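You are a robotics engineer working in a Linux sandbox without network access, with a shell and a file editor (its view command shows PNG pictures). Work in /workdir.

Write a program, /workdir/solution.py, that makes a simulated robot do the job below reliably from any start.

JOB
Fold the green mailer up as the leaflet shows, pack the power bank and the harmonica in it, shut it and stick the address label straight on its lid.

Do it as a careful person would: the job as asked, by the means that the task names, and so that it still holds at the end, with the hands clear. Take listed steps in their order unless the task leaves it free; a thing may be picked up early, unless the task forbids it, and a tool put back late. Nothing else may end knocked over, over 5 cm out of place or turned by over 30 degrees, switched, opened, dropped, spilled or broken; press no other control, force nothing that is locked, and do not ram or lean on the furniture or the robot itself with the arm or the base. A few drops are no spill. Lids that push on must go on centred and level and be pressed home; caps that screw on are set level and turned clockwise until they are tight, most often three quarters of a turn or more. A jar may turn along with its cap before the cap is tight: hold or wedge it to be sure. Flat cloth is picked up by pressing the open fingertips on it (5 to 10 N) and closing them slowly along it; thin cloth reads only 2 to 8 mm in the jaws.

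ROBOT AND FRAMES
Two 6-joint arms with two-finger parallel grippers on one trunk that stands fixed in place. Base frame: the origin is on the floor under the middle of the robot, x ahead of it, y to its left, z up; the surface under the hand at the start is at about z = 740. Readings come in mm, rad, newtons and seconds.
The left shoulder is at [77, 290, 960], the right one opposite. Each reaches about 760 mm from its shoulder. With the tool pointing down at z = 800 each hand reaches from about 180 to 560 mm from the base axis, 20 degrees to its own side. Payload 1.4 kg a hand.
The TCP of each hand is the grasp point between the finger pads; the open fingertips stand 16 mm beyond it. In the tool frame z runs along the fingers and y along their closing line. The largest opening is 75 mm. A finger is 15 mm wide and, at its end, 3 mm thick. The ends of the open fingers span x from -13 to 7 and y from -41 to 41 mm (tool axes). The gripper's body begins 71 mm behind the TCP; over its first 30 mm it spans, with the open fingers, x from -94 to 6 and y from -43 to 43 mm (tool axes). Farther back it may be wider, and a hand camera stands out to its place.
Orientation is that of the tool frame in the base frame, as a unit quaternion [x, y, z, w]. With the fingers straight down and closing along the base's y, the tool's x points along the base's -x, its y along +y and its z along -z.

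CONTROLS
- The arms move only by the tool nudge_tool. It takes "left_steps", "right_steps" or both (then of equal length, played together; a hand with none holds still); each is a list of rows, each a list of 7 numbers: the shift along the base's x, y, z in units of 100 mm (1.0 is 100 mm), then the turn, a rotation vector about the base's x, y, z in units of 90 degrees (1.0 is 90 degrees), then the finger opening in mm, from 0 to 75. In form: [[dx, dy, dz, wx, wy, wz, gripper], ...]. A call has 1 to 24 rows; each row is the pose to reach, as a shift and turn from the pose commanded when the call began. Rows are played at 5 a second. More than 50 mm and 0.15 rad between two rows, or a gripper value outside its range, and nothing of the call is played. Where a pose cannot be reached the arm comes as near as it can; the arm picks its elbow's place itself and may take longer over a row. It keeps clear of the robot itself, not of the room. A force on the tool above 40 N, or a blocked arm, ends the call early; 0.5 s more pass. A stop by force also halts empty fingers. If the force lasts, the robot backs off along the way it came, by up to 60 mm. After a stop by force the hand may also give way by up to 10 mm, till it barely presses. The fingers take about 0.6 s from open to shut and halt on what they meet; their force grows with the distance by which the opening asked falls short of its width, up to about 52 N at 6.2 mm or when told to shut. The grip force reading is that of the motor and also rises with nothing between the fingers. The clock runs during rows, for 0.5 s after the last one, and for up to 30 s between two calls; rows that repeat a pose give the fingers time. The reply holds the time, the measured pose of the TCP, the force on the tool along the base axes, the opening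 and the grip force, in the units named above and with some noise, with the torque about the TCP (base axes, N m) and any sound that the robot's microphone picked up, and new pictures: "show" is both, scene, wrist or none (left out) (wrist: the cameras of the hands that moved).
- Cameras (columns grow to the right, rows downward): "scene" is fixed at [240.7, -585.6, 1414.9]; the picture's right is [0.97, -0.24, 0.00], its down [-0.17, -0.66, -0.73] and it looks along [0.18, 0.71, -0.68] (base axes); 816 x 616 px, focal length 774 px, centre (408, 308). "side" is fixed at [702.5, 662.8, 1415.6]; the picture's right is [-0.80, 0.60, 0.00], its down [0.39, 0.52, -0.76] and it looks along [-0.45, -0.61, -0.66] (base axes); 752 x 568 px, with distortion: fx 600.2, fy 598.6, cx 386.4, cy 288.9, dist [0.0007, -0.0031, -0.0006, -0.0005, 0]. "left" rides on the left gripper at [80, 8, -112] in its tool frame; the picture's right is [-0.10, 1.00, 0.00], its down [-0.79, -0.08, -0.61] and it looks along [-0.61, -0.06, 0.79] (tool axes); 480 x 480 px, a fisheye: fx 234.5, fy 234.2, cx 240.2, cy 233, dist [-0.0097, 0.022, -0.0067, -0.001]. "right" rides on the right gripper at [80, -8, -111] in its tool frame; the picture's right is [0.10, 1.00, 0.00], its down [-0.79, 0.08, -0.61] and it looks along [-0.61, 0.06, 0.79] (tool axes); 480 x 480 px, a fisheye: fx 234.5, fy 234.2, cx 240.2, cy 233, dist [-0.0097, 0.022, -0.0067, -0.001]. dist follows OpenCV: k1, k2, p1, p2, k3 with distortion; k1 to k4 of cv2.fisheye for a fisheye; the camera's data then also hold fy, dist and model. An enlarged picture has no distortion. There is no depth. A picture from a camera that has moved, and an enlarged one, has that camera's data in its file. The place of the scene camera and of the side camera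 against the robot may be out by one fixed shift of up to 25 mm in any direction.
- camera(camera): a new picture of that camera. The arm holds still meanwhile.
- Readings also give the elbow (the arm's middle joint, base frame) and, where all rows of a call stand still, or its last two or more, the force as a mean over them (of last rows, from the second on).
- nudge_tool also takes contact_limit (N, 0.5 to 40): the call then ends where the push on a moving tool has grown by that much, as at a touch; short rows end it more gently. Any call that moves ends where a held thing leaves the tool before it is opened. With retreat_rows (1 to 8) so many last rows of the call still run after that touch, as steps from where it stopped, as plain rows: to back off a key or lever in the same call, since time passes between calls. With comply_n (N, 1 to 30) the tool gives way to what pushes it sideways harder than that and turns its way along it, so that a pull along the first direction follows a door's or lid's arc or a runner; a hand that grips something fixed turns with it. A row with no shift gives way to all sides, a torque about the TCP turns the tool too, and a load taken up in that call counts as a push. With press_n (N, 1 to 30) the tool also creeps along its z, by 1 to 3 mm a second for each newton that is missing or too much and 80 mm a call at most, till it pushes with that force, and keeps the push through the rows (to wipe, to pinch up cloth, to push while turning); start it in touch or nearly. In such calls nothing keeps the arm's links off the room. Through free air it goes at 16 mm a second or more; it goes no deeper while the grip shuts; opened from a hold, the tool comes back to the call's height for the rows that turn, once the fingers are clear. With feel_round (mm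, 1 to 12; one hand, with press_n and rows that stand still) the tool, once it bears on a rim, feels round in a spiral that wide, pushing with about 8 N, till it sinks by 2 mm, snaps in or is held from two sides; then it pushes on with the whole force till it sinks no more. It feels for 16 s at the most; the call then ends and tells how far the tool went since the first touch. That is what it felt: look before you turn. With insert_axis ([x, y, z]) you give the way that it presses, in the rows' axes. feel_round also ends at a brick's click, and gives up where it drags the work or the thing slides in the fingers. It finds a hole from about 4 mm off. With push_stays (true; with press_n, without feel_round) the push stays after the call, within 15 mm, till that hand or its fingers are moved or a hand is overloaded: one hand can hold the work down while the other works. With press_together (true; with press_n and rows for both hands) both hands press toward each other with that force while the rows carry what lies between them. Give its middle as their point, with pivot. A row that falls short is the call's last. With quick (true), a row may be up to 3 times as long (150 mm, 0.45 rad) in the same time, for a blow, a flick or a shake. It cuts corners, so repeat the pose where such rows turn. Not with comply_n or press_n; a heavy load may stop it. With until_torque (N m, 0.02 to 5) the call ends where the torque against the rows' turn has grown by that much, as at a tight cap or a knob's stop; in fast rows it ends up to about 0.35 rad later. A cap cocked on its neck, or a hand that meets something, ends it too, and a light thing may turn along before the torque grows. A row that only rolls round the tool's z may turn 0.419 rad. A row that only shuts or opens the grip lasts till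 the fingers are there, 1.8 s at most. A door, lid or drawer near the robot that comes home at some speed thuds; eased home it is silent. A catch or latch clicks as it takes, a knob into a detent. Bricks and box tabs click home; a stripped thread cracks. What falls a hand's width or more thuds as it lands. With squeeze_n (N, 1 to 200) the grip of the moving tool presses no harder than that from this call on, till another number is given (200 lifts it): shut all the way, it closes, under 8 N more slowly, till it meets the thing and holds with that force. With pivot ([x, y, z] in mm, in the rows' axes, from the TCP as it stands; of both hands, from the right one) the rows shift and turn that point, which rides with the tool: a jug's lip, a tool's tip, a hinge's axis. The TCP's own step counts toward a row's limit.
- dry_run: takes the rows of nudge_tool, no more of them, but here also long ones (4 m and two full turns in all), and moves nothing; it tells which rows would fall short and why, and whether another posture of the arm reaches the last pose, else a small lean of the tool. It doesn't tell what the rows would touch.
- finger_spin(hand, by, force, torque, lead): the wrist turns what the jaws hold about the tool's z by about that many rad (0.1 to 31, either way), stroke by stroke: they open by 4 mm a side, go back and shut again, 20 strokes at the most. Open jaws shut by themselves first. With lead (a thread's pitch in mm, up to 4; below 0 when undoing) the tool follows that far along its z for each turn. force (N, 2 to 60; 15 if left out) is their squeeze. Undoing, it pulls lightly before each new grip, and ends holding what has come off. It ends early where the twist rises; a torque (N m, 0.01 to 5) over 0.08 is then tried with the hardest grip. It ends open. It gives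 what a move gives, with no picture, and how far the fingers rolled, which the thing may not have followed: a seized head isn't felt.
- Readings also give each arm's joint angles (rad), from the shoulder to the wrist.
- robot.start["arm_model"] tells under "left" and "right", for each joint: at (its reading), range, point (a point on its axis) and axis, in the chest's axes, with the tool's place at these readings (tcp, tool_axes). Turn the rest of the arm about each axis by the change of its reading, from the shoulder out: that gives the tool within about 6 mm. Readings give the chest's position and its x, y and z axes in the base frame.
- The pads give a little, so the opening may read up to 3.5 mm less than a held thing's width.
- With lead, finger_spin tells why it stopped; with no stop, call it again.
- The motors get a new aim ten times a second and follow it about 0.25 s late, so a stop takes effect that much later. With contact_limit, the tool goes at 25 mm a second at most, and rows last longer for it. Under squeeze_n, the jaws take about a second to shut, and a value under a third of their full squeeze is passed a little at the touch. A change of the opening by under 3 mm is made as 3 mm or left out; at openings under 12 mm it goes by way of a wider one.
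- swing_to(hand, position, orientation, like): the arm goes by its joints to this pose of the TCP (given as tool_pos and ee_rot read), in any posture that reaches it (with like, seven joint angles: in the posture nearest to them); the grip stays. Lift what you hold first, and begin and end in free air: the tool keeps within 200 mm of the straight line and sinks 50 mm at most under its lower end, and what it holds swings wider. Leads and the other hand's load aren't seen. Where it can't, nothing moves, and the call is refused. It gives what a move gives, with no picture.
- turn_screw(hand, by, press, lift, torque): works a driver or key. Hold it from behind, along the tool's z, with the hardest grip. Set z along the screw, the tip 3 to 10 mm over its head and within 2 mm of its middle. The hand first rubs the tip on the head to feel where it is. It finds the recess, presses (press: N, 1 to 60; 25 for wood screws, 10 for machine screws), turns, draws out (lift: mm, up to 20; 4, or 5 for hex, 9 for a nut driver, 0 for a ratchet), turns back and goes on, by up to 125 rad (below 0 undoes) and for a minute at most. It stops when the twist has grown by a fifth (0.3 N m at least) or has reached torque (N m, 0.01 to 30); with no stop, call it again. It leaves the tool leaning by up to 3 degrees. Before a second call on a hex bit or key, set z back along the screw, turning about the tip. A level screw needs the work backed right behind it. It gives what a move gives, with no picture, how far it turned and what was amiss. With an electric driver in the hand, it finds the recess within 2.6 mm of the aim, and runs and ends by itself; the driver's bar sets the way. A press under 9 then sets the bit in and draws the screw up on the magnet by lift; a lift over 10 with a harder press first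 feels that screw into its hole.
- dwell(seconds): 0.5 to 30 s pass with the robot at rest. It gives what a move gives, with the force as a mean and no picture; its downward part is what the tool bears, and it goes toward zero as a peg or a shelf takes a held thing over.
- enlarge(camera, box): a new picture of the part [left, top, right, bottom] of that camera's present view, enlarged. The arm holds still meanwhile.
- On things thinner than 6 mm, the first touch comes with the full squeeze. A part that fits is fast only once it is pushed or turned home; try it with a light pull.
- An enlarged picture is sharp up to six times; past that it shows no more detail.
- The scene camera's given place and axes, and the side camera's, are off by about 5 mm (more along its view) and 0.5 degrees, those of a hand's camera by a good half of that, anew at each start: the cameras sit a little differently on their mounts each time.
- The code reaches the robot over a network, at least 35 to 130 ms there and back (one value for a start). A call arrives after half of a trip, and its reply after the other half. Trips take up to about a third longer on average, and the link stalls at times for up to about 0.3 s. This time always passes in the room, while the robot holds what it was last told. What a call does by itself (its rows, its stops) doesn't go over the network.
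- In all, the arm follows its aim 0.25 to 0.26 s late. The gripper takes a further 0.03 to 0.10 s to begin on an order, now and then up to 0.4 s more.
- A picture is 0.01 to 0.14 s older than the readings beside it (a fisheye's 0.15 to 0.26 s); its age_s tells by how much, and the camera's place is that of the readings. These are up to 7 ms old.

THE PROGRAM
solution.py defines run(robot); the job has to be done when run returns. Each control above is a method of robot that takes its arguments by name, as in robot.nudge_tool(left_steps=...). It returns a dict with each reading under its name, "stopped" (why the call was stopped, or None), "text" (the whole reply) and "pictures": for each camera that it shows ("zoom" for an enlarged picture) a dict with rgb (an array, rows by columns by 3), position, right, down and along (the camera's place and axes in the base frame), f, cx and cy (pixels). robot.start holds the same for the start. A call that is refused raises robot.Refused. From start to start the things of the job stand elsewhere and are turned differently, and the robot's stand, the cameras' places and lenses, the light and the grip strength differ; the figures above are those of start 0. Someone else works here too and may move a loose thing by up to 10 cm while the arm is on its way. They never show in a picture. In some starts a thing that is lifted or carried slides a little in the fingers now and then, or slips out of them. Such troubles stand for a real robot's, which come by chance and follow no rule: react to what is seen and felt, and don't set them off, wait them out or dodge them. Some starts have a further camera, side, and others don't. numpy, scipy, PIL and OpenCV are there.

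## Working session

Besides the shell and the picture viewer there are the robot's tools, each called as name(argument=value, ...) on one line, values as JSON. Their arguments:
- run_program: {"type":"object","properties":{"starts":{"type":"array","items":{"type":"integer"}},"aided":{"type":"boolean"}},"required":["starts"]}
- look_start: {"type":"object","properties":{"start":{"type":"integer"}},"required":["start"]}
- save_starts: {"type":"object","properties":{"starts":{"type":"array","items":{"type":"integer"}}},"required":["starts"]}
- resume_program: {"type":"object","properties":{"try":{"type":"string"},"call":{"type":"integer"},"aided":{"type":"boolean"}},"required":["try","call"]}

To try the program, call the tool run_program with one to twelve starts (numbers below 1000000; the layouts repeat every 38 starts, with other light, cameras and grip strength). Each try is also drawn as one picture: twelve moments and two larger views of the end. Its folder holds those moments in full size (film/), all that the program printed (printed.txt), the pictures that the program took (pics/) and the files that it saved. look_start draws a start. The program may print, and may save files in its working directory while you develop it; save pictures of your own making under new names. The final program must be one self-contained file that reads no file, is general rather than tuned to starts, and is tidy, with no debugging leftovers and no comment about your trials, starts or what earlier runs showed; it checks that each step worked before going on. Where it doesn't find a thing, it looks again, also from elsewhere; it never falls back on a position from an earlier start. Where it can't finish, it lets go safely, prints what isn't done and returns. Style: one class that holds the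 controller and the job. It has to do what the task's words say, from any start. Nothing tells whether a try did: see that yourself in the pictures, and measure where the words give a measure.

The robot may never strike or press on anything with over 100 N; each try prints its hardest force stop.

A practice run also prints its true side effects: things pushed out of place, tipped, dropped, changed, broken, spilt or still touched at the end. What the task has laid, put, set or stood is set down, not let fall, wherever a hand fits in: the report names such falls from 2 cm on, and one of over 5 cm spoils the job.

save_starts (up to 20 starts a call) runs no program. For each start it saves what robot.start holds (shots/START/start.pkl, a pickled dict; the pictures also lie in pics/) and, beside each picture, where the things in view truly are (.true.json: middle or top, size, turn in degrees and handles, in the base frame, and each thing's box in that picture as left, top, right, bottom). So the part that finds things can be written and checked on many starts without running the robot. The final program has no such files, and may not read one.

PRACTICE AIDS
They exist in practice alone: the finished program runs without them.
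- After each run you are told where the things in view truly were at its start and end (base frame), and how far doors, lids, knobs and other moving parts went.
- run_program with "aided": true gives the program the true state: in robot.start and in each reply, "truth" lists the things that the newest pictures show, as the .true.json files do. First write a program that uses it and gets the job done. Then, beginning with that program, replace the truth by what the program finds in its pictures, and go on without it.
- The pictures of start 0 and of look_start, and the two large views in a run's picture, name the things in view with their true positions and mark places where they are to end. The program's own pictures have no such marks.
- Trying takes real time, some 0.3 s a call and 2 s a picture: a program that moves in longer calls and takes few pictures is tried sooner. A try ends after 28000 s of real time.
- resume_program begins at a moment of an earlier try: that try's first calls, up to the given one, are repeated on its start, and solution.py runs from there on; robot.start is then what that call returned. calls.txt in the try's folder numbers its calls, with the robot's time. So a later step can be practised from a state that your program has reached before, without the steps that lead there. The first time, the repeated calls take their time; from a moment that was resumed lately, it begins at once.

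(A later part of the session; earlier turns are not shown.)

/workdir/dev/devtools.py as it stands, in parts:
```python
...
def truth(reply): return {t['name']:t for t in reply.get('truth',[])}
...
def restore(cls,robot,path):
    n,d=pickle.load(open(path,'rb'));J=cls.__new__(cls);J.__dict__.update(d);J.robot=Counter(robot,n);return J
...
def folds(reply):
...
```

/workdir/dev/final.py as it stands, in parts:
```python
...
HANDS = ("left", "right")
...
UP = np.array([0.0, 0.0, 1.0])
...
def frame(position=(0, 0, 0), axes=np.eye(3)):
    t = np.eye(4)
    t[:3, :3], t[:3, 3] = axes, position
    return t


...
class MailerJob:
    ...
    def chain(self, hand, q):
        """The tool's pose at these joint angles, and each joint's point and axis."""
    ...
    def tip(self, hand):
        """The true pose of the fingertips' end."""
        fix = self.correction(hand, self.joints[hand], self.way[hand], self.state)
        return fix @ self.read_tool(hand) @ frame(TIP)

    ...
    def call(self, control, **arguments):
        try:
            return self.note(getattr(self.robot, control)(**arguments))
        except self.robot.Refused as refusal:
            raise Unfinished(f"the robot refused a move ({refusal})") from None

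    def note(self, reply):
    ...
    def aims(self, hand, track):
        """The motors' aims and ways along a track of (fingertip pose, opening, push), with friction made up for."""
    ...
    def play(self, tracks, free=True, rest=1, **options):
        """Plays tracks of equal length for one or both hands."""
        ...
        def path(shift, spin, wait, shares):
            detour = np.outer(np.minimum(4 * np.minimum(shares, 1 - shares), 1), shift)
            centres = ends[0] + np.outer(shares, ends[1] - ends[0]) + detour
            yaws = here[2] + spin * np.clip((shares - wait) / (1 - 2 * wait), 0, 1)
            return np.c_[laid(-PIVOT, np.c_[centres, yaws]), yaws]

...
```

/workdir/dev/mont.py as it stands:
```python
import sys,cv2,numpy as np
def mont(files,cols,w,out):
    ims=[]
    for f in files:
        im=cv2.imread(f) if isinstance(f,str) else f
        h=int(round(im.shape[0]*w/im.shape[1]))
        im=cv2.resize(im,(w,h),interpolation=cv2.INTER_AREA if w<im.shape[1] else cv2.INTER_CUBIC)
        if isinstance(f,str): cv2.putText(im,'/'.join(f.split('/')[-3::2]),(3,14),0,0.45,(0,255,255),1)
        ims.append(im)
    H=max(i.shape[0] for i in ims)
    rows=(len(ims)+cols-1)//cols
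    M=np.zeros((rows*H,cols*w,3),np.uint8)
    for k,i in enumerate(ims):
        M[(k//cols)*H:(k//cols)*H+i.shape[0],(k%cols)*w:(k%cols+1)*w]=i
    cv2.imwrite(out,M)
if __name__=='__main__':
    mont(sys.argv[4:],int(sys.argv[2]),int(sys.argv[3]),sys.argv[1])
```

```bash
cd /workdir; sed -n 380,484p runs/079_start306/calls.txt | cut -c1-260; grep -n "#41[0-9]\|#4[2-5][0-9]" runs/072_start158/log.txt | cut -c1-220
```

```text
380 702.5 s nudge_tool
381 703.9 s nudge_tool
382 705.3 s nudge_tool
383 706.7 s nudge_tool
384 708.6 s nudge_tool
385 711.3 s nudge_tool
386 713.7 s nudge_tool
387 713.8 s camera
388 716.9 s nudge_tool
389 718.5 s nudge_tool
390 720.1 s nudge_tool
391 721.7 s nudge_tool
392 723.1 s nudge_tool
393 724.6 s nudge_tool
394 726.0 s nudge_tool
395 727.5 s nudge_tool
396 728.9 s nudge_tool
397 730.3 s nudge_tool
398 731.7 s nudge_tool
399 733.6 s nudge_tool
400 735.7 s nudge_tool
401 737.1 s nudge_tool
402 739.8 s nudge_tool
403 741.4 s nudge_tool
404 742.1 s nudge_tool
405 743.5 s nudge_tool
406 745.1 s nudge_tool
407 751.7 s nudge_tool
408 753.7 s nudge_tool
409 755.1 s nudge_tool
410 756.7 s nudge_tool
411 758.3 s nudge_tool
412 760.1 s nudge_tool
413 762.2 s nudge_tool
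414 763.6 s nudge_tool
415 765.0 s nudge_tool
416 766.8 s nudge_tool
417 768.7 s nudge_tool
418 770.7 s nudge_tool
419 772.1 s nudge_tool
420 773.5 s nudge_tool
421 775.8 s nudge_tool
422 777.0 s nudge_tool
423 778.4 s nudge_tool
424 781.3 s nudge_tool
425 782.7 s nudge_tool
426 784.6 s nudge_tool
427 786.9 s nudge_tool
428 789.5 s nudge_tool
429 789.5 s camera
430 792.4 s nudge_tool
431 792.5 s camera
432 796.2 s nudge_tool
433 798.6 s nudge_tool
434 800.2 s nudge_tool
435 801.9 s nudge_tool
436 803.5 s nudge_tool
437 804.9 s nudge_tool
438 806.5 s nudge_tool
439 807.9 s nudge_tool
440 809.3 s nudge_tool
441 810.7 s nudge_tool
442 812.2 s nudge_tool
443 813.0 s nudge_tool
444 813.8 s nudge_tool
445 815.1 s nudge_tool
446 816.6 s nudge_tool
447 818.0 s nudge_tool
448 820.4 s nudge_tool
449 822.4 s nudge_tool
450 822.5 s camera
451 824.8 s nudge_tool
452 824.9 s camera
453 827.7 s nudge_tool
454 830.1 s nudge_tool
455 831.7 s nudge_tool
456 833.3 s nudge_tool
457 834.9 s nudge_tool
458 836.5 s nudge_tool
459 837.9 s nudge_tool
460 839.3 s nudge_tool
461 840.9 s nudge_tool
462 842.3 s nudge_tool
463 843.7 s nudge_tool
464 844.5 s nudge_tool
465 845.3 s nudge_tool
466 846.7 s nudge_tool
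467 848.1 s nudge_tool
468 849.5 s nudge_tool
469 851.9 s nudge_tool
470 854.1 s nudge_tool
471 854.3 s camera
472 856.8 s nudge_tool
473 856.9 s camera
474 859.7 s nudge_tool
475 861.1 s nudge_tool
476 862.3 s nudge_tool
477 864.3 s nudge_tool
478 865.5 s nudge_tool
479 867.7 s nudge_tool
480 869.1 s nudge_tool
481 870.3 s nudge_tool
482 872.1 s nudge_tool
483 873.3 s nudge_tool
484 878.1 s nudge_tool
215:#413 see [394.8  -3.1 -90.1] moved [2.6 0.4 0.2] {Rbackear:84,Rinner:2,Lfrontear:83,Louter:25,Ltop:1,Linner:5,Lwing:-5} 0.96 [199] ERR [-11.2  -1.1  -0.1] 
216:#413 t743 STEP latch the left side
232:#430 rolled err [-3.1 -0.3  5.5] {Linner:70,Lwing:-3} box(-1, 11, 0, 0)
233:#432 pinched 8.4 770.8 err [-0.5  2.2  2.4] {Linner:109,Ltop:71,Lwing:-3} box(-2, 13, 0, 0)
234:#433 t773 SOUND heard: click, click
235:#433 drawn 11.5 2 err [-0.3 -3.8 -5.0] {Linner:99,Ltop:81,Lwing:-3} box(-2, 13, 0, 0)
236:#439 seated err [  0.6  -7.7 -10.3] {Lwing:-3} box(-2, 13, 0, 0)
237:#442 see [397.0  -2.6 -89.9] moved [2.2 0.6 0.2] {tuck:2,Rbackear:84,Rinner:2,Lfrontear:83,Lwing:-5} 0.94 [154] ERR [-11.0  -1.6   0.1] TRUE{'left front ear': 90}
238:#449 see [396.2  -1.4 -90.0] moved [-0.8  1.1 -0.1] {Rbackear:84,Rinner:2,Lfrontear:83,Lwing:-3} 0.97 [163, 178] ERR [-11.8  -0.4  -0.3] TRUE{'left front ear': 90, 'right front ear': 91}
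239:#453 taken 2.5 err [-1.0 -0.6 -0.8] {Lwing:-3} box(0, 15, 0, 2)
240:#456 see [396.9  -1.4 -89.8] moved [ 0.8 -0.0  0.2] {tuck:2,Rbackear:84,Rinner:3,Lfrontear:83,Lwing:-3} 0.99 [164] ERR [-13.1   0.6  -0.1] 
241:#456 t813 STEP raise the right side
242:#458 box up err [ 2.4 -4.6 -5.5] {Lwing:-3} box(-4, 8, 0, 1)
```

View /workdir/runs/079_start306/film.png

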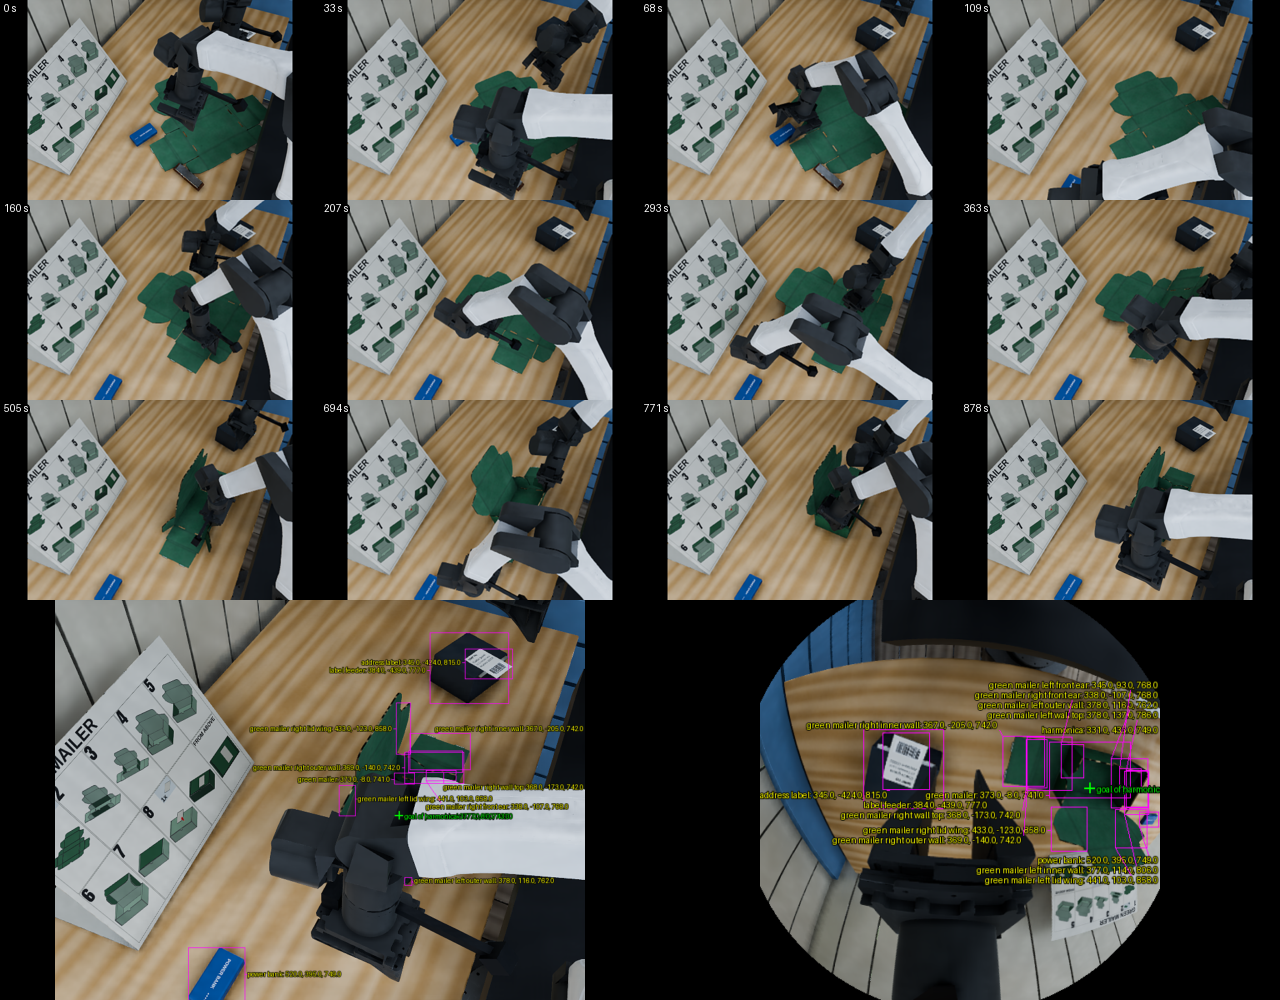

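```bash
cd /workdir; cat > solution.py <<'EOF'
import sys
sys.path.insert(0,'/workdir/dev')
from devtools import *
def run(robot):
    r=robot.start
    print({k:r[k] for k in r if k in('left_tool_pos','left_ee_rot','left_opening','right_tool_pos','right_opening','left_contact_force','t')})
    print(r['text'][:600])
    for cam in ('left','right','scene'):
        q=robot.camera(camera=cam)
        b=truth(q).get('green mailer')
        print(cam,folds(q),b and (b['centre'],b['yaw'],b.get('tilt')))
    robot.enlarge(camera='left',box=[120,160,360,400])
    robot.enlarge(camera='right',box=[60,100,420,460])
EOF
```

```text
(no output)
```

resume_program(try="079_start306", call=405, aided=true)

```text
start 306: the program ran to its end; ended at 744 s after 5 calls; force stops 0; side effects: parcel front is still touched; parcel left side is still touched; parcel left inner is still touched; picture: runs/080_start306/film.png
truly, at the start (base frame, mm): green mailer middle [309.0, 52.0, 741.0], turned -125.0 degrees; power bank middle [516.0, 180.0, 749.0], turned 64.0 degrees; green mailer inside top [312.0, 50.0, 743.0], turned -125.0 degrees; harmonica middle [320.0, 253.0, 749.0], turned 163.0 degrees; address label middle [345.0, -424.0, 815.0], turned -111.0 degrees; green mailer right back ear middle [307.0, -101.0, 741.0], turned to 0.0 degrees (shut 90.0, open 0.0); green mailer left outer wall middle [385.0, 160.0, 741.0], turned to -0.0 degrees (shut 90.0, open 0.0); green mailer left front ear middle [310.0, 205.0, 741.0], turned to -0.0 degrees (shut 90.0, open 0.0); green mailer left wall top middle [403.0, 187.0, 741.0], turned to 0.0 degrees (shut 90.0, open 0.0); green mailer left inner wall middle [421.0, 213.0, 741.0], turned to 0.0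 degrees (shut 90.0, open 0.0); green mailer right outer wall middle [233.0, -57.0, 741.0], turned to -0.0 degrees (shut 90.0, open 0.0); green mailer right lid wing middle [388.0, -142.0, 741.0], turned to 0.0 degrees (shut 90.0, open 0.0); green mailer right wall top middle [214.0, -83.0, 741.0], turned to 0.0 degrees (shut 90.0, open 0.0); green mailer back wall middle [381.0, 1.0, 741.0], turned to -0.0 degrees (shut 90.0, open 0.0); green mailer right inner wall middle [196.0, -109.0, 741.0], turned to 0.0 degrees (shut 90.0, open 0.0); green mailer left back ear middle [452.0, 106.0, 741.0], turned to 0.0 degrees (shut 90.0, open 0.0)
truly, at the end (base frame, mm): green mailer middle [372.0, -9.0, 741.0], turned -91.0 degrees; power bank middle [520.0, 395.0, 749.0], turned 90.0 degrees; green mailer inside top [376.0, -9.0, 743.0], turned -91.0 degrees; harmonica middle [331.0, 433.0, 749.0], turned -135.0 degrees; address label middle [345.0, -424.0, 815.0], turned -111.0 degrees; green mailer left inner wall middle [374.0, 86.0, 775.0], turned to 119.4 degrees (shut 90.0, open 0.0); green mailer left outer wall middle [375.0, 94.0, 771.0], turned to 90.4 degrees (shut 90.0, open 0.0); green mailer left front ear middle [342.0, 92.0, 769.0], turned to 90.0 degrees (shut 90.0, open 0.0); green mailer left wall top middle [375.0, 91.0, 801.0], turned to 55.8 degrees (shut 90.0, open 0.0); green mailer right front ear middle [338.0, -108.0, 769.0], turned to 90.5 degrees (shut 90.0, open 0.0); green mailer left back ear middle [411.0, 90.0, 772.0], turned to 90.0 degrees (shut 90.0, open 0.0); green mailer front wall middle [314.0, -8.0, 770.0], turned to 91.1 degrees (shut 90.0, open 0.0); green mailer right outer wall middle [370.0, -142.0, 742.0], turned to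 0.1 degrees (shut 90.0, open 0.0); green mailer right back ear middle [407.0, -112.0, 772.0], turned to 85.7 degrees (shut 90.0, open 0.0); green mailer left lid wing middle [449.0, 103.0, 857.0], turned to -2.4 degrees (shut 90.0, open 0.0); green mailer back wall middle [435.0, -10.0, 770.0], turned to 82.6 degrees (shut 90.0, open 0.0)
truly, parts that move: green mailer right back ear turns from 90 (shut) to 0 (open) degrees: 0 at the start, -51.1 to 164.6 on the way, 85.7 at the end; green mailer left outer wall turns from 90 (shut) to 0 (open) degrees: -0 at the start, -5.3 to 90.5 on the way, 90.4 at the end; green mailer left front ear turns from 90 (shut) to 0 (open) degrees: -0 at the start, -69 to 168.6 on the way, 90 at the end; green mailer left wall top turns from 90 (shut) to 0 (open) degrees: 0 at the start, -0.3 to 79.1 on the way, 55.8 at the end; green mailer left inner wall turns from 90 (shut) to 0 (open) degrees: 0 at the start, 0 to 119.4 on the way, 119.4 at the end; green mailer right outer wall turns from 90 (shut) to 0 (open) degrees: -0 at the start, -0 to 1.2 on the way, 0.1 at the end; green mailer right lid wing turns from 90 (shut) to 0 (open) degrees: 0 at the start, -0.2 to 8.7 on the way, -0.2 at the end; green mailer right wall top turns from 90 (shut) to 0 (open) degrees: 0 at the start, 0 to 0.2 on the way, 0.2 at the end
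{'t': 743.5, 'left_tool_pos': [364.9, 100.8, 766.6], 'left_ee_rot': [0.026, 0.986, 0.029, 0.164], 'left_contact_force': [-0.1, 0.5, 1.1], 'left_opening': 12.6, 'right_tool_pos': [315.8, -74.2, 787.9], 'right_opening': 2.5}
t: 743.5
left_tool_pos: [364.9, 100.8, 766.6]
left_ee_rot: [0.026, 0.986, 0.029, 0.164]
left_contact_force: [-0.1, 0.5, 1.1]
left_ft_torque: [-0.12, -0.04, 0.01]
left_opening: 12.6
left_grip_force: 1.3
left_joint angles: [0.623, 0.559, 0.0, 2.016, 0.323, 1.801, 0.541]
left_elbow: [190.1, 207.1, 1184.0]
right_tool_pos: [315.8, -74.2, 787.9]
right_ee_rot: [0.704, -0.69, -0.13, -0.107]
right_contact_force: [-0.4, -0.3, 0.6]
right_ft_torque: [0.37, -0.13, 0.07]
right_opening: 2.5
right_grip_force: 58.5
right_joint angles: [0.682, 0.445, 0.0, 2.087, 0.422, 1.288, -0.881]
right_elbow: [163.0, -215.9
left {'left inner': 119.4, 'left outer': 90.4, 'left front ear': 90.0, 'left top': 55.8, 'right front ear': 90.5, 'left back ear': 90.0, 'front': 91.1, 'right outer': 0.1, 'right back ear': 85.7, 'left wing': -2.4, 'back': 82.6, 'lid': 0.9} ([372.0, -9.0, 741.0], -91.0, 0)
right {'left inner': 119.4, 'left outer': 90.4, 'left front ear': 90.0, 'left top': 55.8, 'right front ear': 90.5, 'left back ear': 90.0, 'front': 91.1, 'right outer': 0.1, 'right back ear': 85.7, 'left wing': -2.4, 'back': 82.6, 'lid': 0.9} ([372.0, -9.0, 741.0], -91.0, 0)
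scene {'left inner': 119.4, 'left outer': 90.4, 'left front ear': 90.0, 'left top': 55.8, 'right front ear': 90.5, 'left back ear': 90.0, 'front': 91.1, 'right outer': 0.1, 'right back ear': 85.7, 'left wing': -2.4, 'back': 82.6, 'lid': 0.9} ([372.0, -9.0, 741.0], -91.0, 0)
```

resume_program(try="079_start306", call=407, aided=true)

```text
start 306: the program ran to its end; ended at 752 s after 5 calls; force stops 0; side effects: parcel front is still touched; parcel left side is still touched; parcel left inner is still touched; picture: runs/081_start306/film.png
truly, at the start (base frame, mm): green mailer middle [309.0, 52.0, 741.0], turned -125.0 degrees; power bank middle [516.0, 180.0, 749.0], turned 64.0 degrees; green mailer inside top [312.0, 50.0, 743.0], turned -125.0 degrees; harmonica middle [320.0, 253.0, 749.0], turned 163.0 degrees; address label middle [345.0, -424.0, 815.0], turned -111.0 degrees; green mailer right back ear middle [307.0, -101.0, 741.0], turned to 0.0 degrees (shut 90.0, open 0.0); green mailer left outer wall middle [385.0, 160.0, 741.0], turned to -0.0 degrees (shut 90.0, open 0.0); green mailer left front ear middle [310.0, 205.0, 741.0], turned to -0.0 degrees (shut 90.0, open 0.0); green mailer left wall top middle [403.0, 187.0, 741.0], turned to 0.0 degrees (shut 90.0, open 0.0); green mailer left inner wall middle [421.0, 213.0, 741.0], turned to 0.0 degrees (shut 90.0, open 0.0); green mailer right outer wall middle [233.0, -57.0, 741.0], turned to -0.0 degrees (shut 90.0, open 0.0); green mailer right lid wing middle [388.0, -142.0, 741.0], turned to 0.0 degrees (shut 90.0, open 0.0); green mailer right wall top middle [214.0, -83.0, 741.0], turned to 0.0 degrees (shut 90.0, open 0.0); green mailer back wall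 middle [381.0, 1.0, 741.0], turned to -0.0 degrees (shut 90.0, open 0.0); green mailer right inner wall middle [196.0, -109.0, 741.0], turned to 0.0 degrees (shut 90.0, open 0.0); green mailer left back ear middle [452.0, 106.0, 741.0], turned to 0.0 degrees (shut 90.0, open 0.0)
truly, at the end (base frame, mm): green mailer middle [372.0, -9.0, 742.0], turned -91.0 degrees; power bank middle [520.0, 395.0, 749.0], turned 90.0 degrees; green mailer inside top [376.0, -9.0, 744.0], turned -91.0 degrees; harmonica middle [331.0, 433.0, 749.0], turned -135.0 degrees; address label middle [345.0, -424.0, 815.0], turned -111.0 degrees; green mailer left inner wall middle [374.0, 88.0, 775.0], turned to 120.7 degrees (shut 90.0, open 0.0); green mailer left outer wall middle [374.0, 94.0, 771.0], turned to 90.5 degrees (shut 90.0, open 0.0); green mailer left front ear middle [342.0, 92.0, 769.0], turned to 89.9 degrees (shut 90.0, open 0.0); green mailer left wall top middle [374.0, 91.0, 802.0], turned to 58.7 degrees (shut 90.0, open 0.0); green mailer right front ear middle [338.0, -108.0, 769.0], turned to 90.5 degrees (shut 90.0, open 0.0); green mailer left back ear middle [411.0, 90.0, 773.0], turned to 90.0 degrees (shut 90.0, open 0.0); green mailer front wall middle [314.0, -8.0, 770.0], turned to 91.5 degrees (shut 90.0, open 0.0); green mailer right outer wall middle [369.0, -141.0, 742.0], turned to 0.1 degrees (shut 90.0, open 0.0); green mailer right back ear middle [407.0, -111.0, 773.0], turned to 85.7 degrees (shut 90.0, open 0.0); green mailer left lid wing middle [448.0, 103.0, 858.0], turned to -2.3 degrees (shut 90.0, open 0.0); green mailer right wall top middle [369.0, -174.0, 742.0], turned to 0.2 degrees (shut 90.0, open 0.0)
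truly, parts that move: green mailer right back ear turns from 90 (shut) to 0 (open) degrees: 0 at the start, 0 to 85.7 on the way, 85.7 at the end; green mailer left outer wall turns from 90 (shut) to 0 (open) degrees: -0 at the start, -0 to 90.5 on the way, 90.5 at the end; green mailer left front ear turns from 90 (shut) to 0 (open) degrees: -0 at the start, -0 to 90.1 on the way, 89.9 at the end; green mailer left wall top turns from 90 (shut) to 0 (open) degrees: 0 at the start, 0 to 58.7 on the way, 58.7 at the end; green mailer left inner wall turns from 90 (shut) to 0 (open) degrees: 0 at the start, 0 to 120.8 on the way, 120.7 at the end; green mailer right outer wall turns from 90 (shut) to 0 (open) degrees: -0 at the start, -0 to 0.1 on the way, 0.1 at the end; green mailer right lid wing turns from 90 (shut) to 0 (open) degrees: 0 at the start, 0 to 0 on the way, 0 at the end; green mailer right wall top turns from 90 (shut) to 0 (open) degrees: 0 at the start, 0 to 0.2 on the way, 0.2 at the end
{'t': 751.7, 'left_tool_pos': [363.6, 101.4, 766.9], 'left_ee_rot': [0.029, 0.986, 0.025, 0.162], 'left_contact_force': [6.1, -2.6, 0.2], 'left_opening': 8.4, 'right_tool_pos': [315.1, -75.0, 787.3], 'right_opening': 2.5}
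t: 751.7
left_tool_pos: [363.6, 101.4, 766.9]
left_ee_rot: [0.029, 0.986, 0.025, 0.162]
left_contact_force: [6.1, -2.6, 0.2]
left_mean force: [6.55, -3.05, 0.0]
left_ft_torque: [0.0, 0.02, -0.02]
left_opening: 8.4
left_grip_force: 30.5
left_joint angles: [0.62, 0.553, 0.0, 2.025, 0.318, 1.791, 0.534]
left_elbow: [188.9, 207.8, 1185.0]
right_tool_pos: [315.1, -75.0, 787.3]
right_ee_rot: [0.705, -0.69, -0.127, -0.102]
right_contact_force: [-3.3, -7.1, 20.4]
right_mean force: [-3.2, -6.88, 20.61]
right_ft_torque: [0.74, -0.12, 0.27]
right_opening: 2.5
right_grip_force: 58.5
right_joint angles: [0
left {'left inner': 120.8, 'left outer': 90.5, 'left front ear': 89.9, 'left top': 58.7, 'right front ear': 90.5, 'left back ear': 90.0, 'front': 91.5, 'right outer': 0.1, 'right back ear': 85.7, 'left wing': -2.3, 'right top': 0.2, 'back': 83.5, 'lid': 0.6} ([372.0, -9.0, 742.0], -91.0, 0)
right {'left inner': 120.8, 'left outer': 90.5, 'left front ear': 89.9, 'left top': 58.7, 'right front ear': 90.5, 'left back ear': 90.0, 'front': 91.5, 'right outer': 0.1, 'right back ear': 85.7, 'left wing': -2.3, 'right top': 0.2, 'back': 83.5, 'lid': 0.6} ([372.0, -9.0, 742.0], -91.0, 1)
scene {'left inner': 120.8, 'left outer': 90.5, 'left front ear': 89.9, 'left top': 58.7, 'right front ear': 90.5, 'left back ear': 90.0, 'front': 91.5, 'right outer': 0.1, 'right back ear': 85.7, 'left wing': -2.3, 'right top': 0.2, 'back': 83.5, 'lid': 0.6} ([372.0, -9.0, 742.0], -91.0, 1)
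```

```bash
cd /workdir; ls runs/080_start306/pics runs/081_start306/pics
```

```text
runs/080_start306/pics:
456_left.json
456_left.png
457_right.json
457_right.png
458_scene.json
458_scene.png
459_zoom.json
459_zoom.png
460_zoom.json
460_zoom.png

runs/081_start306/pics:
459_left.json
459_left.png
460_right.json
460_right.png
461_scene.json
461_scene.png
462_zoom.json
462_zoom.png
463_zoom.json
463_zoom.png
```

```bash
cd /workdir; python dev/mont.py view/a.png 3 520 runs/081_start306/pics/459_left.png runs/081_start306/pics/462_zoom.png runs/081_start306/pics/463_zoom.png runs/081_start306/pics/461_scene.png runs/080_start306/pics/459_zoom.png runs/080_start306/pics/460_zoom.png; cat runs/081_start306/printed.txt | cut -c1-300; cat > solution.py <<'EOF'
import sys
sys.path.insert(0,'/workdir/dev')
from devtools import *
def run(robot):
    r=robot.start
    print(r['stopped']);print(r['text'][560:1500])
EOF
```

```text
{'t': 751.7, 'left_tool_pos': [363.6, 101.4, 766.9], 'left_ee_rot': [0.029, 0.986, 0.025, 0.162], 'left_contact_force': [6.1, -2.6, 0.2], 'left_opening': 8.4, 'right_tool_pos': [315.1, -75.0, 787.3], 'right_opening': 2.5}
t: 751.7
left_tool_pos: [363.6, 101.4, 766.9]
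left_ee_rot: [0.029, 0.986, 0.025, 0.162]
left_contact_force: [6.1, -2.6, 0.2]
left_mean force: [6.55, -3.05, 0.0]
left_ft_torque: [0.0, 0.02, -0.02]
left_opening: 8.4
left_grip_force: 30.5
left_joint angles: [0.62, 0.553, 0.0, 2.025, 0.318, 1.791, 0.534]
left_elbow: [188.9, 207.8, 1185.0]
right_tool_pos: [315.1, -75.0, 787.3]
right_ee_rot: [0.705, -0.69, -0.127, -0.102]
right_contact_force: [-3.3, -7.1, 20.4]
right_mean force: [-3.2, -6.88, 20.61]
right_ft_torque: [0.74, -0.12, 0.27]
right_opening: 2.5
right_grip_force: 58.5
right_joint angles: [0
left {'left inner': 120.8, 'left outer': 90.5, 'left front ear': 89.9, 'left top': 58.7, 'right front ear': 90.5, 'left back ear': 90.0, 'front': 91.5, 'right outer': 0.1, 'right back ear': 85.7, 'left wing': -2.3, 'right top': 0.2, 'back': 83.5, 'lid': 0.6} ([372.0, -9.0, 742.0], -91.0, 0)
right {'left inner': 120.8, 'left outer': 90.5, 'left front ear': 89.9, 'left top': 58.7, 'right front ear': 90.5, 'left back ear': 90.0, 'front': 91.5, 'right outer': 0.1, 'right back ear': 85.7, 'left wing': -2.3, 'right top': 0.2, 'back': 83.5, 'lid': 0.6} ([372.0, -9.0, 742.0], -91.0, 1)
scene {'left inner': 120.8, 'left outer': 90.5, 'left front ear': 89.9, 'left top': 58.7, 'right front ear': 90.5, 'left back ear': 90.0, 'front': 91.5, 'right outer': 0.1, 'right back ear': 85.7, 'left wing': -2.3, 'right top': 0.2, 'back': 83.5, 'lid': 0.6} ([372.0, -9.0, 742.0], -91.0, 1)
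```

View /workdir/view/a.png

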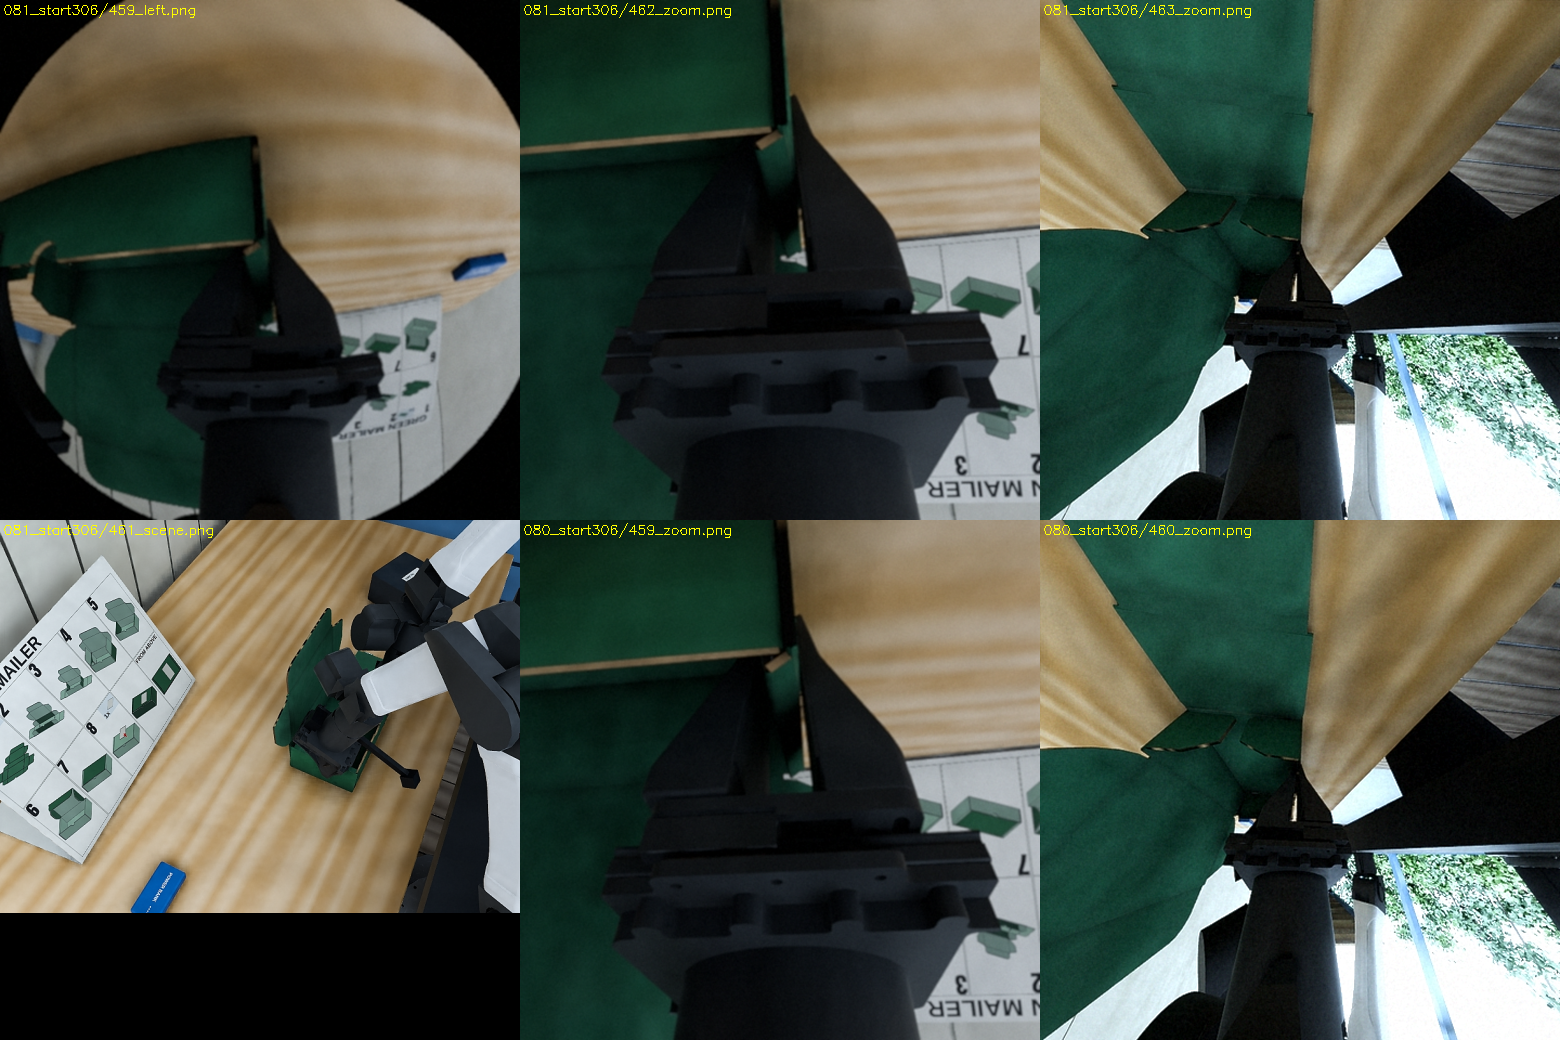

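resume_program(try="079_start306", call=407)

```text
start 306: the program ran to its end; ended at 752 s after 0 calls; force stops 0; side effects: parcel front is still touched; parcel left side is still touched; parcel left inner is still touched; picture: runs/082_start306/film.png
truly, at the start (base frame, mm): green mailer middle [309.0, 52.0, 741.0], turned -125.0 degrees; power bank middle [516.0, 180.0, 749.0], turned 64.0 degrees; green mailer inside top [312.0, 50.0, 743.0], turned -125.0 degrees; harmonica middle [320.0, 253.0, 749.0], turned 163.0 degrees; address label middle [345.0, -424.0, 815.0], turned -111.0 degrees; green mailer right back ear middle [307.0, -101.0, 741.0], turned to 0.0 degrees (shut 90.0, open 0.0); green mailer left outer wall middle [385.0, 160.0, 741.0], turned to -0.0 degrees (shut 90.0, open 0.0); green mailer left front ear middle [310.0, 205.0, 741.0], turned to -0.0 degrees (shut 90.0, open 0.0); green mailer left wall top middle [403.0, 187.0, 741.0], turned to 0.0 degrees (shut 90.0, open 0.0); green mailer left inner wall middle [421.0, 213.0, 741.0], turned to 0.0 degrees (shut 90.0, open 0.0); green mailer right outer wall middle [233.0, -57.0, 741.0], turned to -0.0 degrees (shut 90.0, open 0.0); green mailer right lid wing middle [388.0, -142.0, 741.0], turned to 0.0 degrees (shut 90.0, open 0.0); green mailer right wall top middle [214.0, -83.0, 741.0], turned to 0.0 degrees (shut 90.0, open 0.0); green mailer back wall middle [381.0, 1.0, 741.0], turned to -0.0 degrees (shut 90.0, open 0.0); green mailer right inner wall middle [196.0, -109.0, 741.0], turned to 0.0 degrees (shut 90.0, open 0.0); green mailer left back ear middle [452.0, 106.0, 741.0], turned to 0.0 degrees (shut 90.0, open 0.0)
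truly, at the end (base frame, mm): green mailer middle [372.0, -9.0, 742.0], turned -91.0 degrees; power bank middle [520.0, 395.0, 749.0], turned 90.0 degrees; green mailer inside top [376.0, -9.0, 744.0], turned -91.0 degrees; harmonica middle [331.0, 433.0, 749.0], turned -135.0 degrees; address label middle [345.0, -424.0, 815.0], turned -111.0 degrees; green mailer left inner wall middle [374.0, 88.0, 775.0], turned to 120.8 degrees (shut 90.0, open 0.0); green mailer left outer wall middle [374.0, 94.0, 771.0], turned to 90.5 degrees (shut 90.0, open 0.0); green mailer left front ear middle [342.0, 92.0, 769.0], turned to 89.9 degrees (shut 90.0, open 0.0); green mailer left wall top middle [374.0, 91.0, 802.0], turned to 58.7 degrees (shut 90.0, open 0.0); green mailer right front ear middle [338.0, -108.0, 769.0], turned to 90.5 degrees (shut 90.0, open 0.0); green mailer left back ear middle [411.0, 90.0, 773.0], turned to 90.0 degrees (shut 90.0, open 0.0); green mailer front wall middle [314.0, -8.0, 770.0], turned to 91.5 degrees (shut 90.0, open 0.0); green mailer right outer wall middle [369.0, -141.0, 742.0], turned to 0.1 degrees (shut 90.0, open 0.0); green mailer right back ear middle [407.0, -111.0, 773.0], turned to 85.7 degrees (shut 90.0, open 0.0); green mailer left lid wing middle [448.0, 103.0, 858.0], turned to -2.3 degrees (shut 90.0, open 0.0); green mailer right wall top middle [369.0, -174.0, 742.0], turned to 0.2 degrees (shut 90.0, open 0.0)
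truly, parts that move: green mailer right back ear turns from 90 (shut) to 0 (open) degrees: 0 at the start, 0 to 85.7 on the way, 85.7 at the end; green mailer left outer wall turns from 90 (shut) to 0 (open) degrees: -0 at the start, -0 to 90.5 on the way, 90.5 at the end; green mailer left front ear turns from 90 (shut) to 0 (open) degrees: -0 at the start, -0 to 90.1 on the way, 89.9 at the end; green mailer left wall top turns from 90 (shut) to 0 (open) degrees: 0 at the start, 0 to 58.7 on the way, 58.7 at the end; green mailer left inner wall turns from 90 (shut) to 0 (open) degrees: 0 at the start, 0 to 120.8 on the way, 120.8 at the end; green mailer right outer wall turns from 90 (shut) to 0 (open) degrees: -0 at the start, -0 to 0.1 on the way, 0.1 at the end; green mailer right lid wing turns from 90 (shut) to 0 (open) degrees: 0 at the start, 0 to 0 on the way, 0 at the end; green mailer right wall top turns from 90 (shut) to 0 (open) degrees: 0 at the start, 0 to 0.2 on the way, 0.2 at the end
None
_grip_force: 58.5
right_joint angles: [0.686, 0.447, 0.0, 2.086, 0.428, 1.295, -0.881]
right_elbow: [164.1, -215.0, 1197.9]
left joints allow a turn about the tool's z of: [0.873, -1.571]
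chest position: [-0.3, -0.1, 960.0]
chest axes: [[1.0, 0.0, 0.0002], [0.0, 1.0, 0.0], [-0.0002, 0.0, 1.0]]
```

```bash
cd /workdir; cat > dev/x1.py <<'EOF'
import sys
sys.path.insert(0,'/workdir/dev')
from devrun import *
def adopt(robot,ck='/workdir/runs/072_start158/ck_413.pkl'):
    J=restore(D,robot,ck);J.mode='see';J.note(robot.start);J.obstacles={}
    for h in HANDS:
        J.goal[h]=J.tip(h);J.grip[h]=0
        J.aim[h]=J.aims(h,[(J.goal[h],0,None)])[0][0];J.command[h]=J.chain(h,J.aim[h])[0]
    return J
def tell(J,tag,h='left'):
    r=J.reply;f=folds(r);b=truth(r).get('green mailer',{})
    print(tag,'pos',r[h+'_tool_pos'],'F',r[h+'_contact_force'],'open',r[h+'_opening'],r[h+'_grip_force'],[f.get(h+' '+k) for k in('outer','top','inner')],b.get('centre'),b.get('tilt'),'clicks',J.clicks,r['stopped'])
EOF
cat > solution.py <<'EOF'
import sys
sys.path.insert(0,'/workdir/dev')
from x1 import *
def run(robot):
    J=adopt(robot);h='left';J.clicks=0
    J.call('camera',camera='left')
    p=J.tip(h);low=frame(-4*UP)@p;lower=frame(-7*UP)@p
    tell(J,'start')
    J.play({h:[(low,0,-f*UP) for f in (2,4,8,12,16,16)]},False,squeeze_n=9);tell(J,'drawn')
    J.play({h:[(lower,0,-f*UP) for f in (19,23,23)]},False);tell(J,'more')
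    robot.enlarge(camera='left',box=[160,170,320,330])
    J.play({h:[(lower,0,-f*UP) for f in (26,30,30)]},False);tell(J,'more')
    robot.enlarge(camera='left',box=[160,170,320,330])
EOF
```

```text
(no output)
```

resume_program(try="079_start306", call=407, aided=true)

```text
start 306: the program ran to its end; ended at 757 s after 6 calls; force stops 0; side effects: parcel front is still touched; parcel left side is still touched; parcel left inner is still touched; picture: runs/083_start306/film.png
truly, at the start (base frame, mm): green mailer middle [309.0, 52.0, 741.0], turned -125.0 degrees; power bank middle [516.0, 180.0, 749.0], turned 64.0 degrees; green mailer inside top [312.0, 50.0, 743.0], turned -125.0 degrees; harmonica middle [320.0, 253.0, 749.0], turned 163.0 degrees; address label middle [345.0, -424.0, 815.0], turned -111.0 degrees; green mailer right back ear middle [307.0, -101.0, 741.0], turned to 0.0 degrees (shut 90.0, open 0.0); green mailer left outer wall middle [385.0, 160.0, 741.0], turned to -0.0 degrees (shut 90.0, open 0.0); green mailer left front ear middle [310.0, 205.0, 741.0], turned to -0.0 degrees (shut 90.0, open 0.0); green mailer left wall top middle [403.0, 187.0, 741.0], turned to 0.0 degrees (shut 90.0, open 0.0); green mailer left inner wall middle [421.0, 213.0, 741.0], turned to 0.0 degrees (shut 90.0, open 0.0); green mailer right outer wall middle [233.0, -57.0, 741.0], turned to -0.0 degrees (shut 90.0, open 0.0); green mailer right lid wing middle [388.0, -142.0, 741.0], turned to 0.0 degrees (shut 90.0, open 0.0); green mailer right wall top middle [214.0, -83.0, 741.0], turned to 0.0 degrees (shut 90.0, open 0.0); green mailer back wall middle [381.0, 1.0, 741.0], turned to -0.0 degrees (shut 90.0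, open 0.0); green mailer right inner wall middle [196.0, -109.0, 741.0], turned to 0.0 degrees (shut 90.0, open 0.0); green mailer left back ear middle [452.0, 106.0, 741.0], turned to 0.0 degrees (shut 90.0, open 0.0)
truly, at the end (base frame, mm): green mailer middle [372.0, -9.0, 741.0], turned -91.0 degrees; power bank middle [520.0, 395.0, 749.0], turned 90.0 degrees; green mailer inside top [376.0, -9.0, 743.0], turned -91.0 degrees; harmonica middle [331.0, 433.0, 749.0], turned -135.0 degrees; address label middle [345.0, -424.0, 815.0], turned -111.0 degrees; green mailer left outer wall middle [375.0, 94.0, 771.0], turned to 90.4 degrees (shut 90.0, open 0.0); green mailer left inner wall middle [374.0, 88.0, 774.0], turned to 118.3 degrees (shut 90.0, open 0.0); green mailer left front ear middle [342.0, 92.0, 769.0], turned to 89.9 degrees (shut 90.0, open 0.0); green mailer left wall top middle [374.0, 91.0, 801.0], turned to 61.4 degrees (shut 90.0, open 0.0); green mailer right front ear middle [338.0, -108.0, 769.0], turned to 90.5 degrees (shut 90.0, open 0.0); green mailer left back ear middle [411.0, 90.0, 772.0], turned to 90.0 degrees (shut 90.0, open 0.0); green mailer front wall middle [314.0, -8.0, 770.0], turned to 91.5 degrees (shut 90.0, open 0.0); green mailer right outer wall middle [369.0, -141.0, 742.0], turned to 0.1 degrees (shut 90.0, open 0.0); green mailer right back ear middle [407.0, -111.0, 772.0], turned to 85.7 degrees (shut 90.0, open 0.0); green mailer left lid wing middle [449.0, 103.0, 857.0], turned to -2.3 degrees (shut 90.0, open 0.0); green mailer right wall top middle [369.0, -174.0, 742.0], turned to 0.2 degrees (shut 90.0, open 0.0)
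truly, parts that move: green mailer right back ear turns from 90 (shut) to 0 (open) degrees: 0 at the start, 0 to 85.7 on the way, 85.7 at the end; green mailer left outer wall turns from 90 (shut) to 0 (open) degrees: -0 at the start, -0 to 90.5 on the way, 90.4 at the end; green mailer left front ear turns from 90 (shut) to 0 (open) degrees: -0 at the start, -0 to 90.1 on the way, 89.9 at the end; green mailer left wall top turns from 90 (shut) to 0 (open) degrees: 0 at the start, 0 to 61.4 on the way, 61.4 at the end; green mailer left inner wall turns from 90 (shut) to 0 (open) degrees: 0 at the start, 0 to 120.8 on the way, 118.3 at the end; green mailer right outer wall turns from 90 (shut) to 0 (open) degrees: -0 at the start, -0 to 0.1 on the way, 0.1 at the end; green mailer right lid wing turns from 90 (shut) to 0 (open) degrees: 0 at the start, 0 to 0 on the way, 0 at the end; green mailer right wall top turns from 90 (shut) to 0 (open) degrees: 0 at the start, 0 to 0.2 on the way, 0.2 at the end
start pos [363.6, 101.4, 766.9] F [6.1, -2.6, 0.2] open 8.4 30.5 [90.5, 58.7, 120.8] [372.0, -9.0, 742.0] 0 clicks 0 None
drawn pos [362.5, 104.2, 765.5] F [-0.3, 1.7, 26.3] open 8.4 30.1 [90.4, 59.8, 119.8] [372.0, -9.0, 741.0] 0 clicks 0 None
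more pos [360.7, 105.4, 762.2] F [-4.2, 7.0, 30.3] open 8.4 30.5 [90.4, 60.4, 119.2] [372.0, -9.0, 741.0] 0 clicks 0 None
more pos [359.1, 107.5, 761.4] F [-6.6, 7.5, 37.5] open 8.4 30.6 [90.4, 61.3, 118.4] [372.0, -9.0, 741.0] 0 clicks 0 None
```

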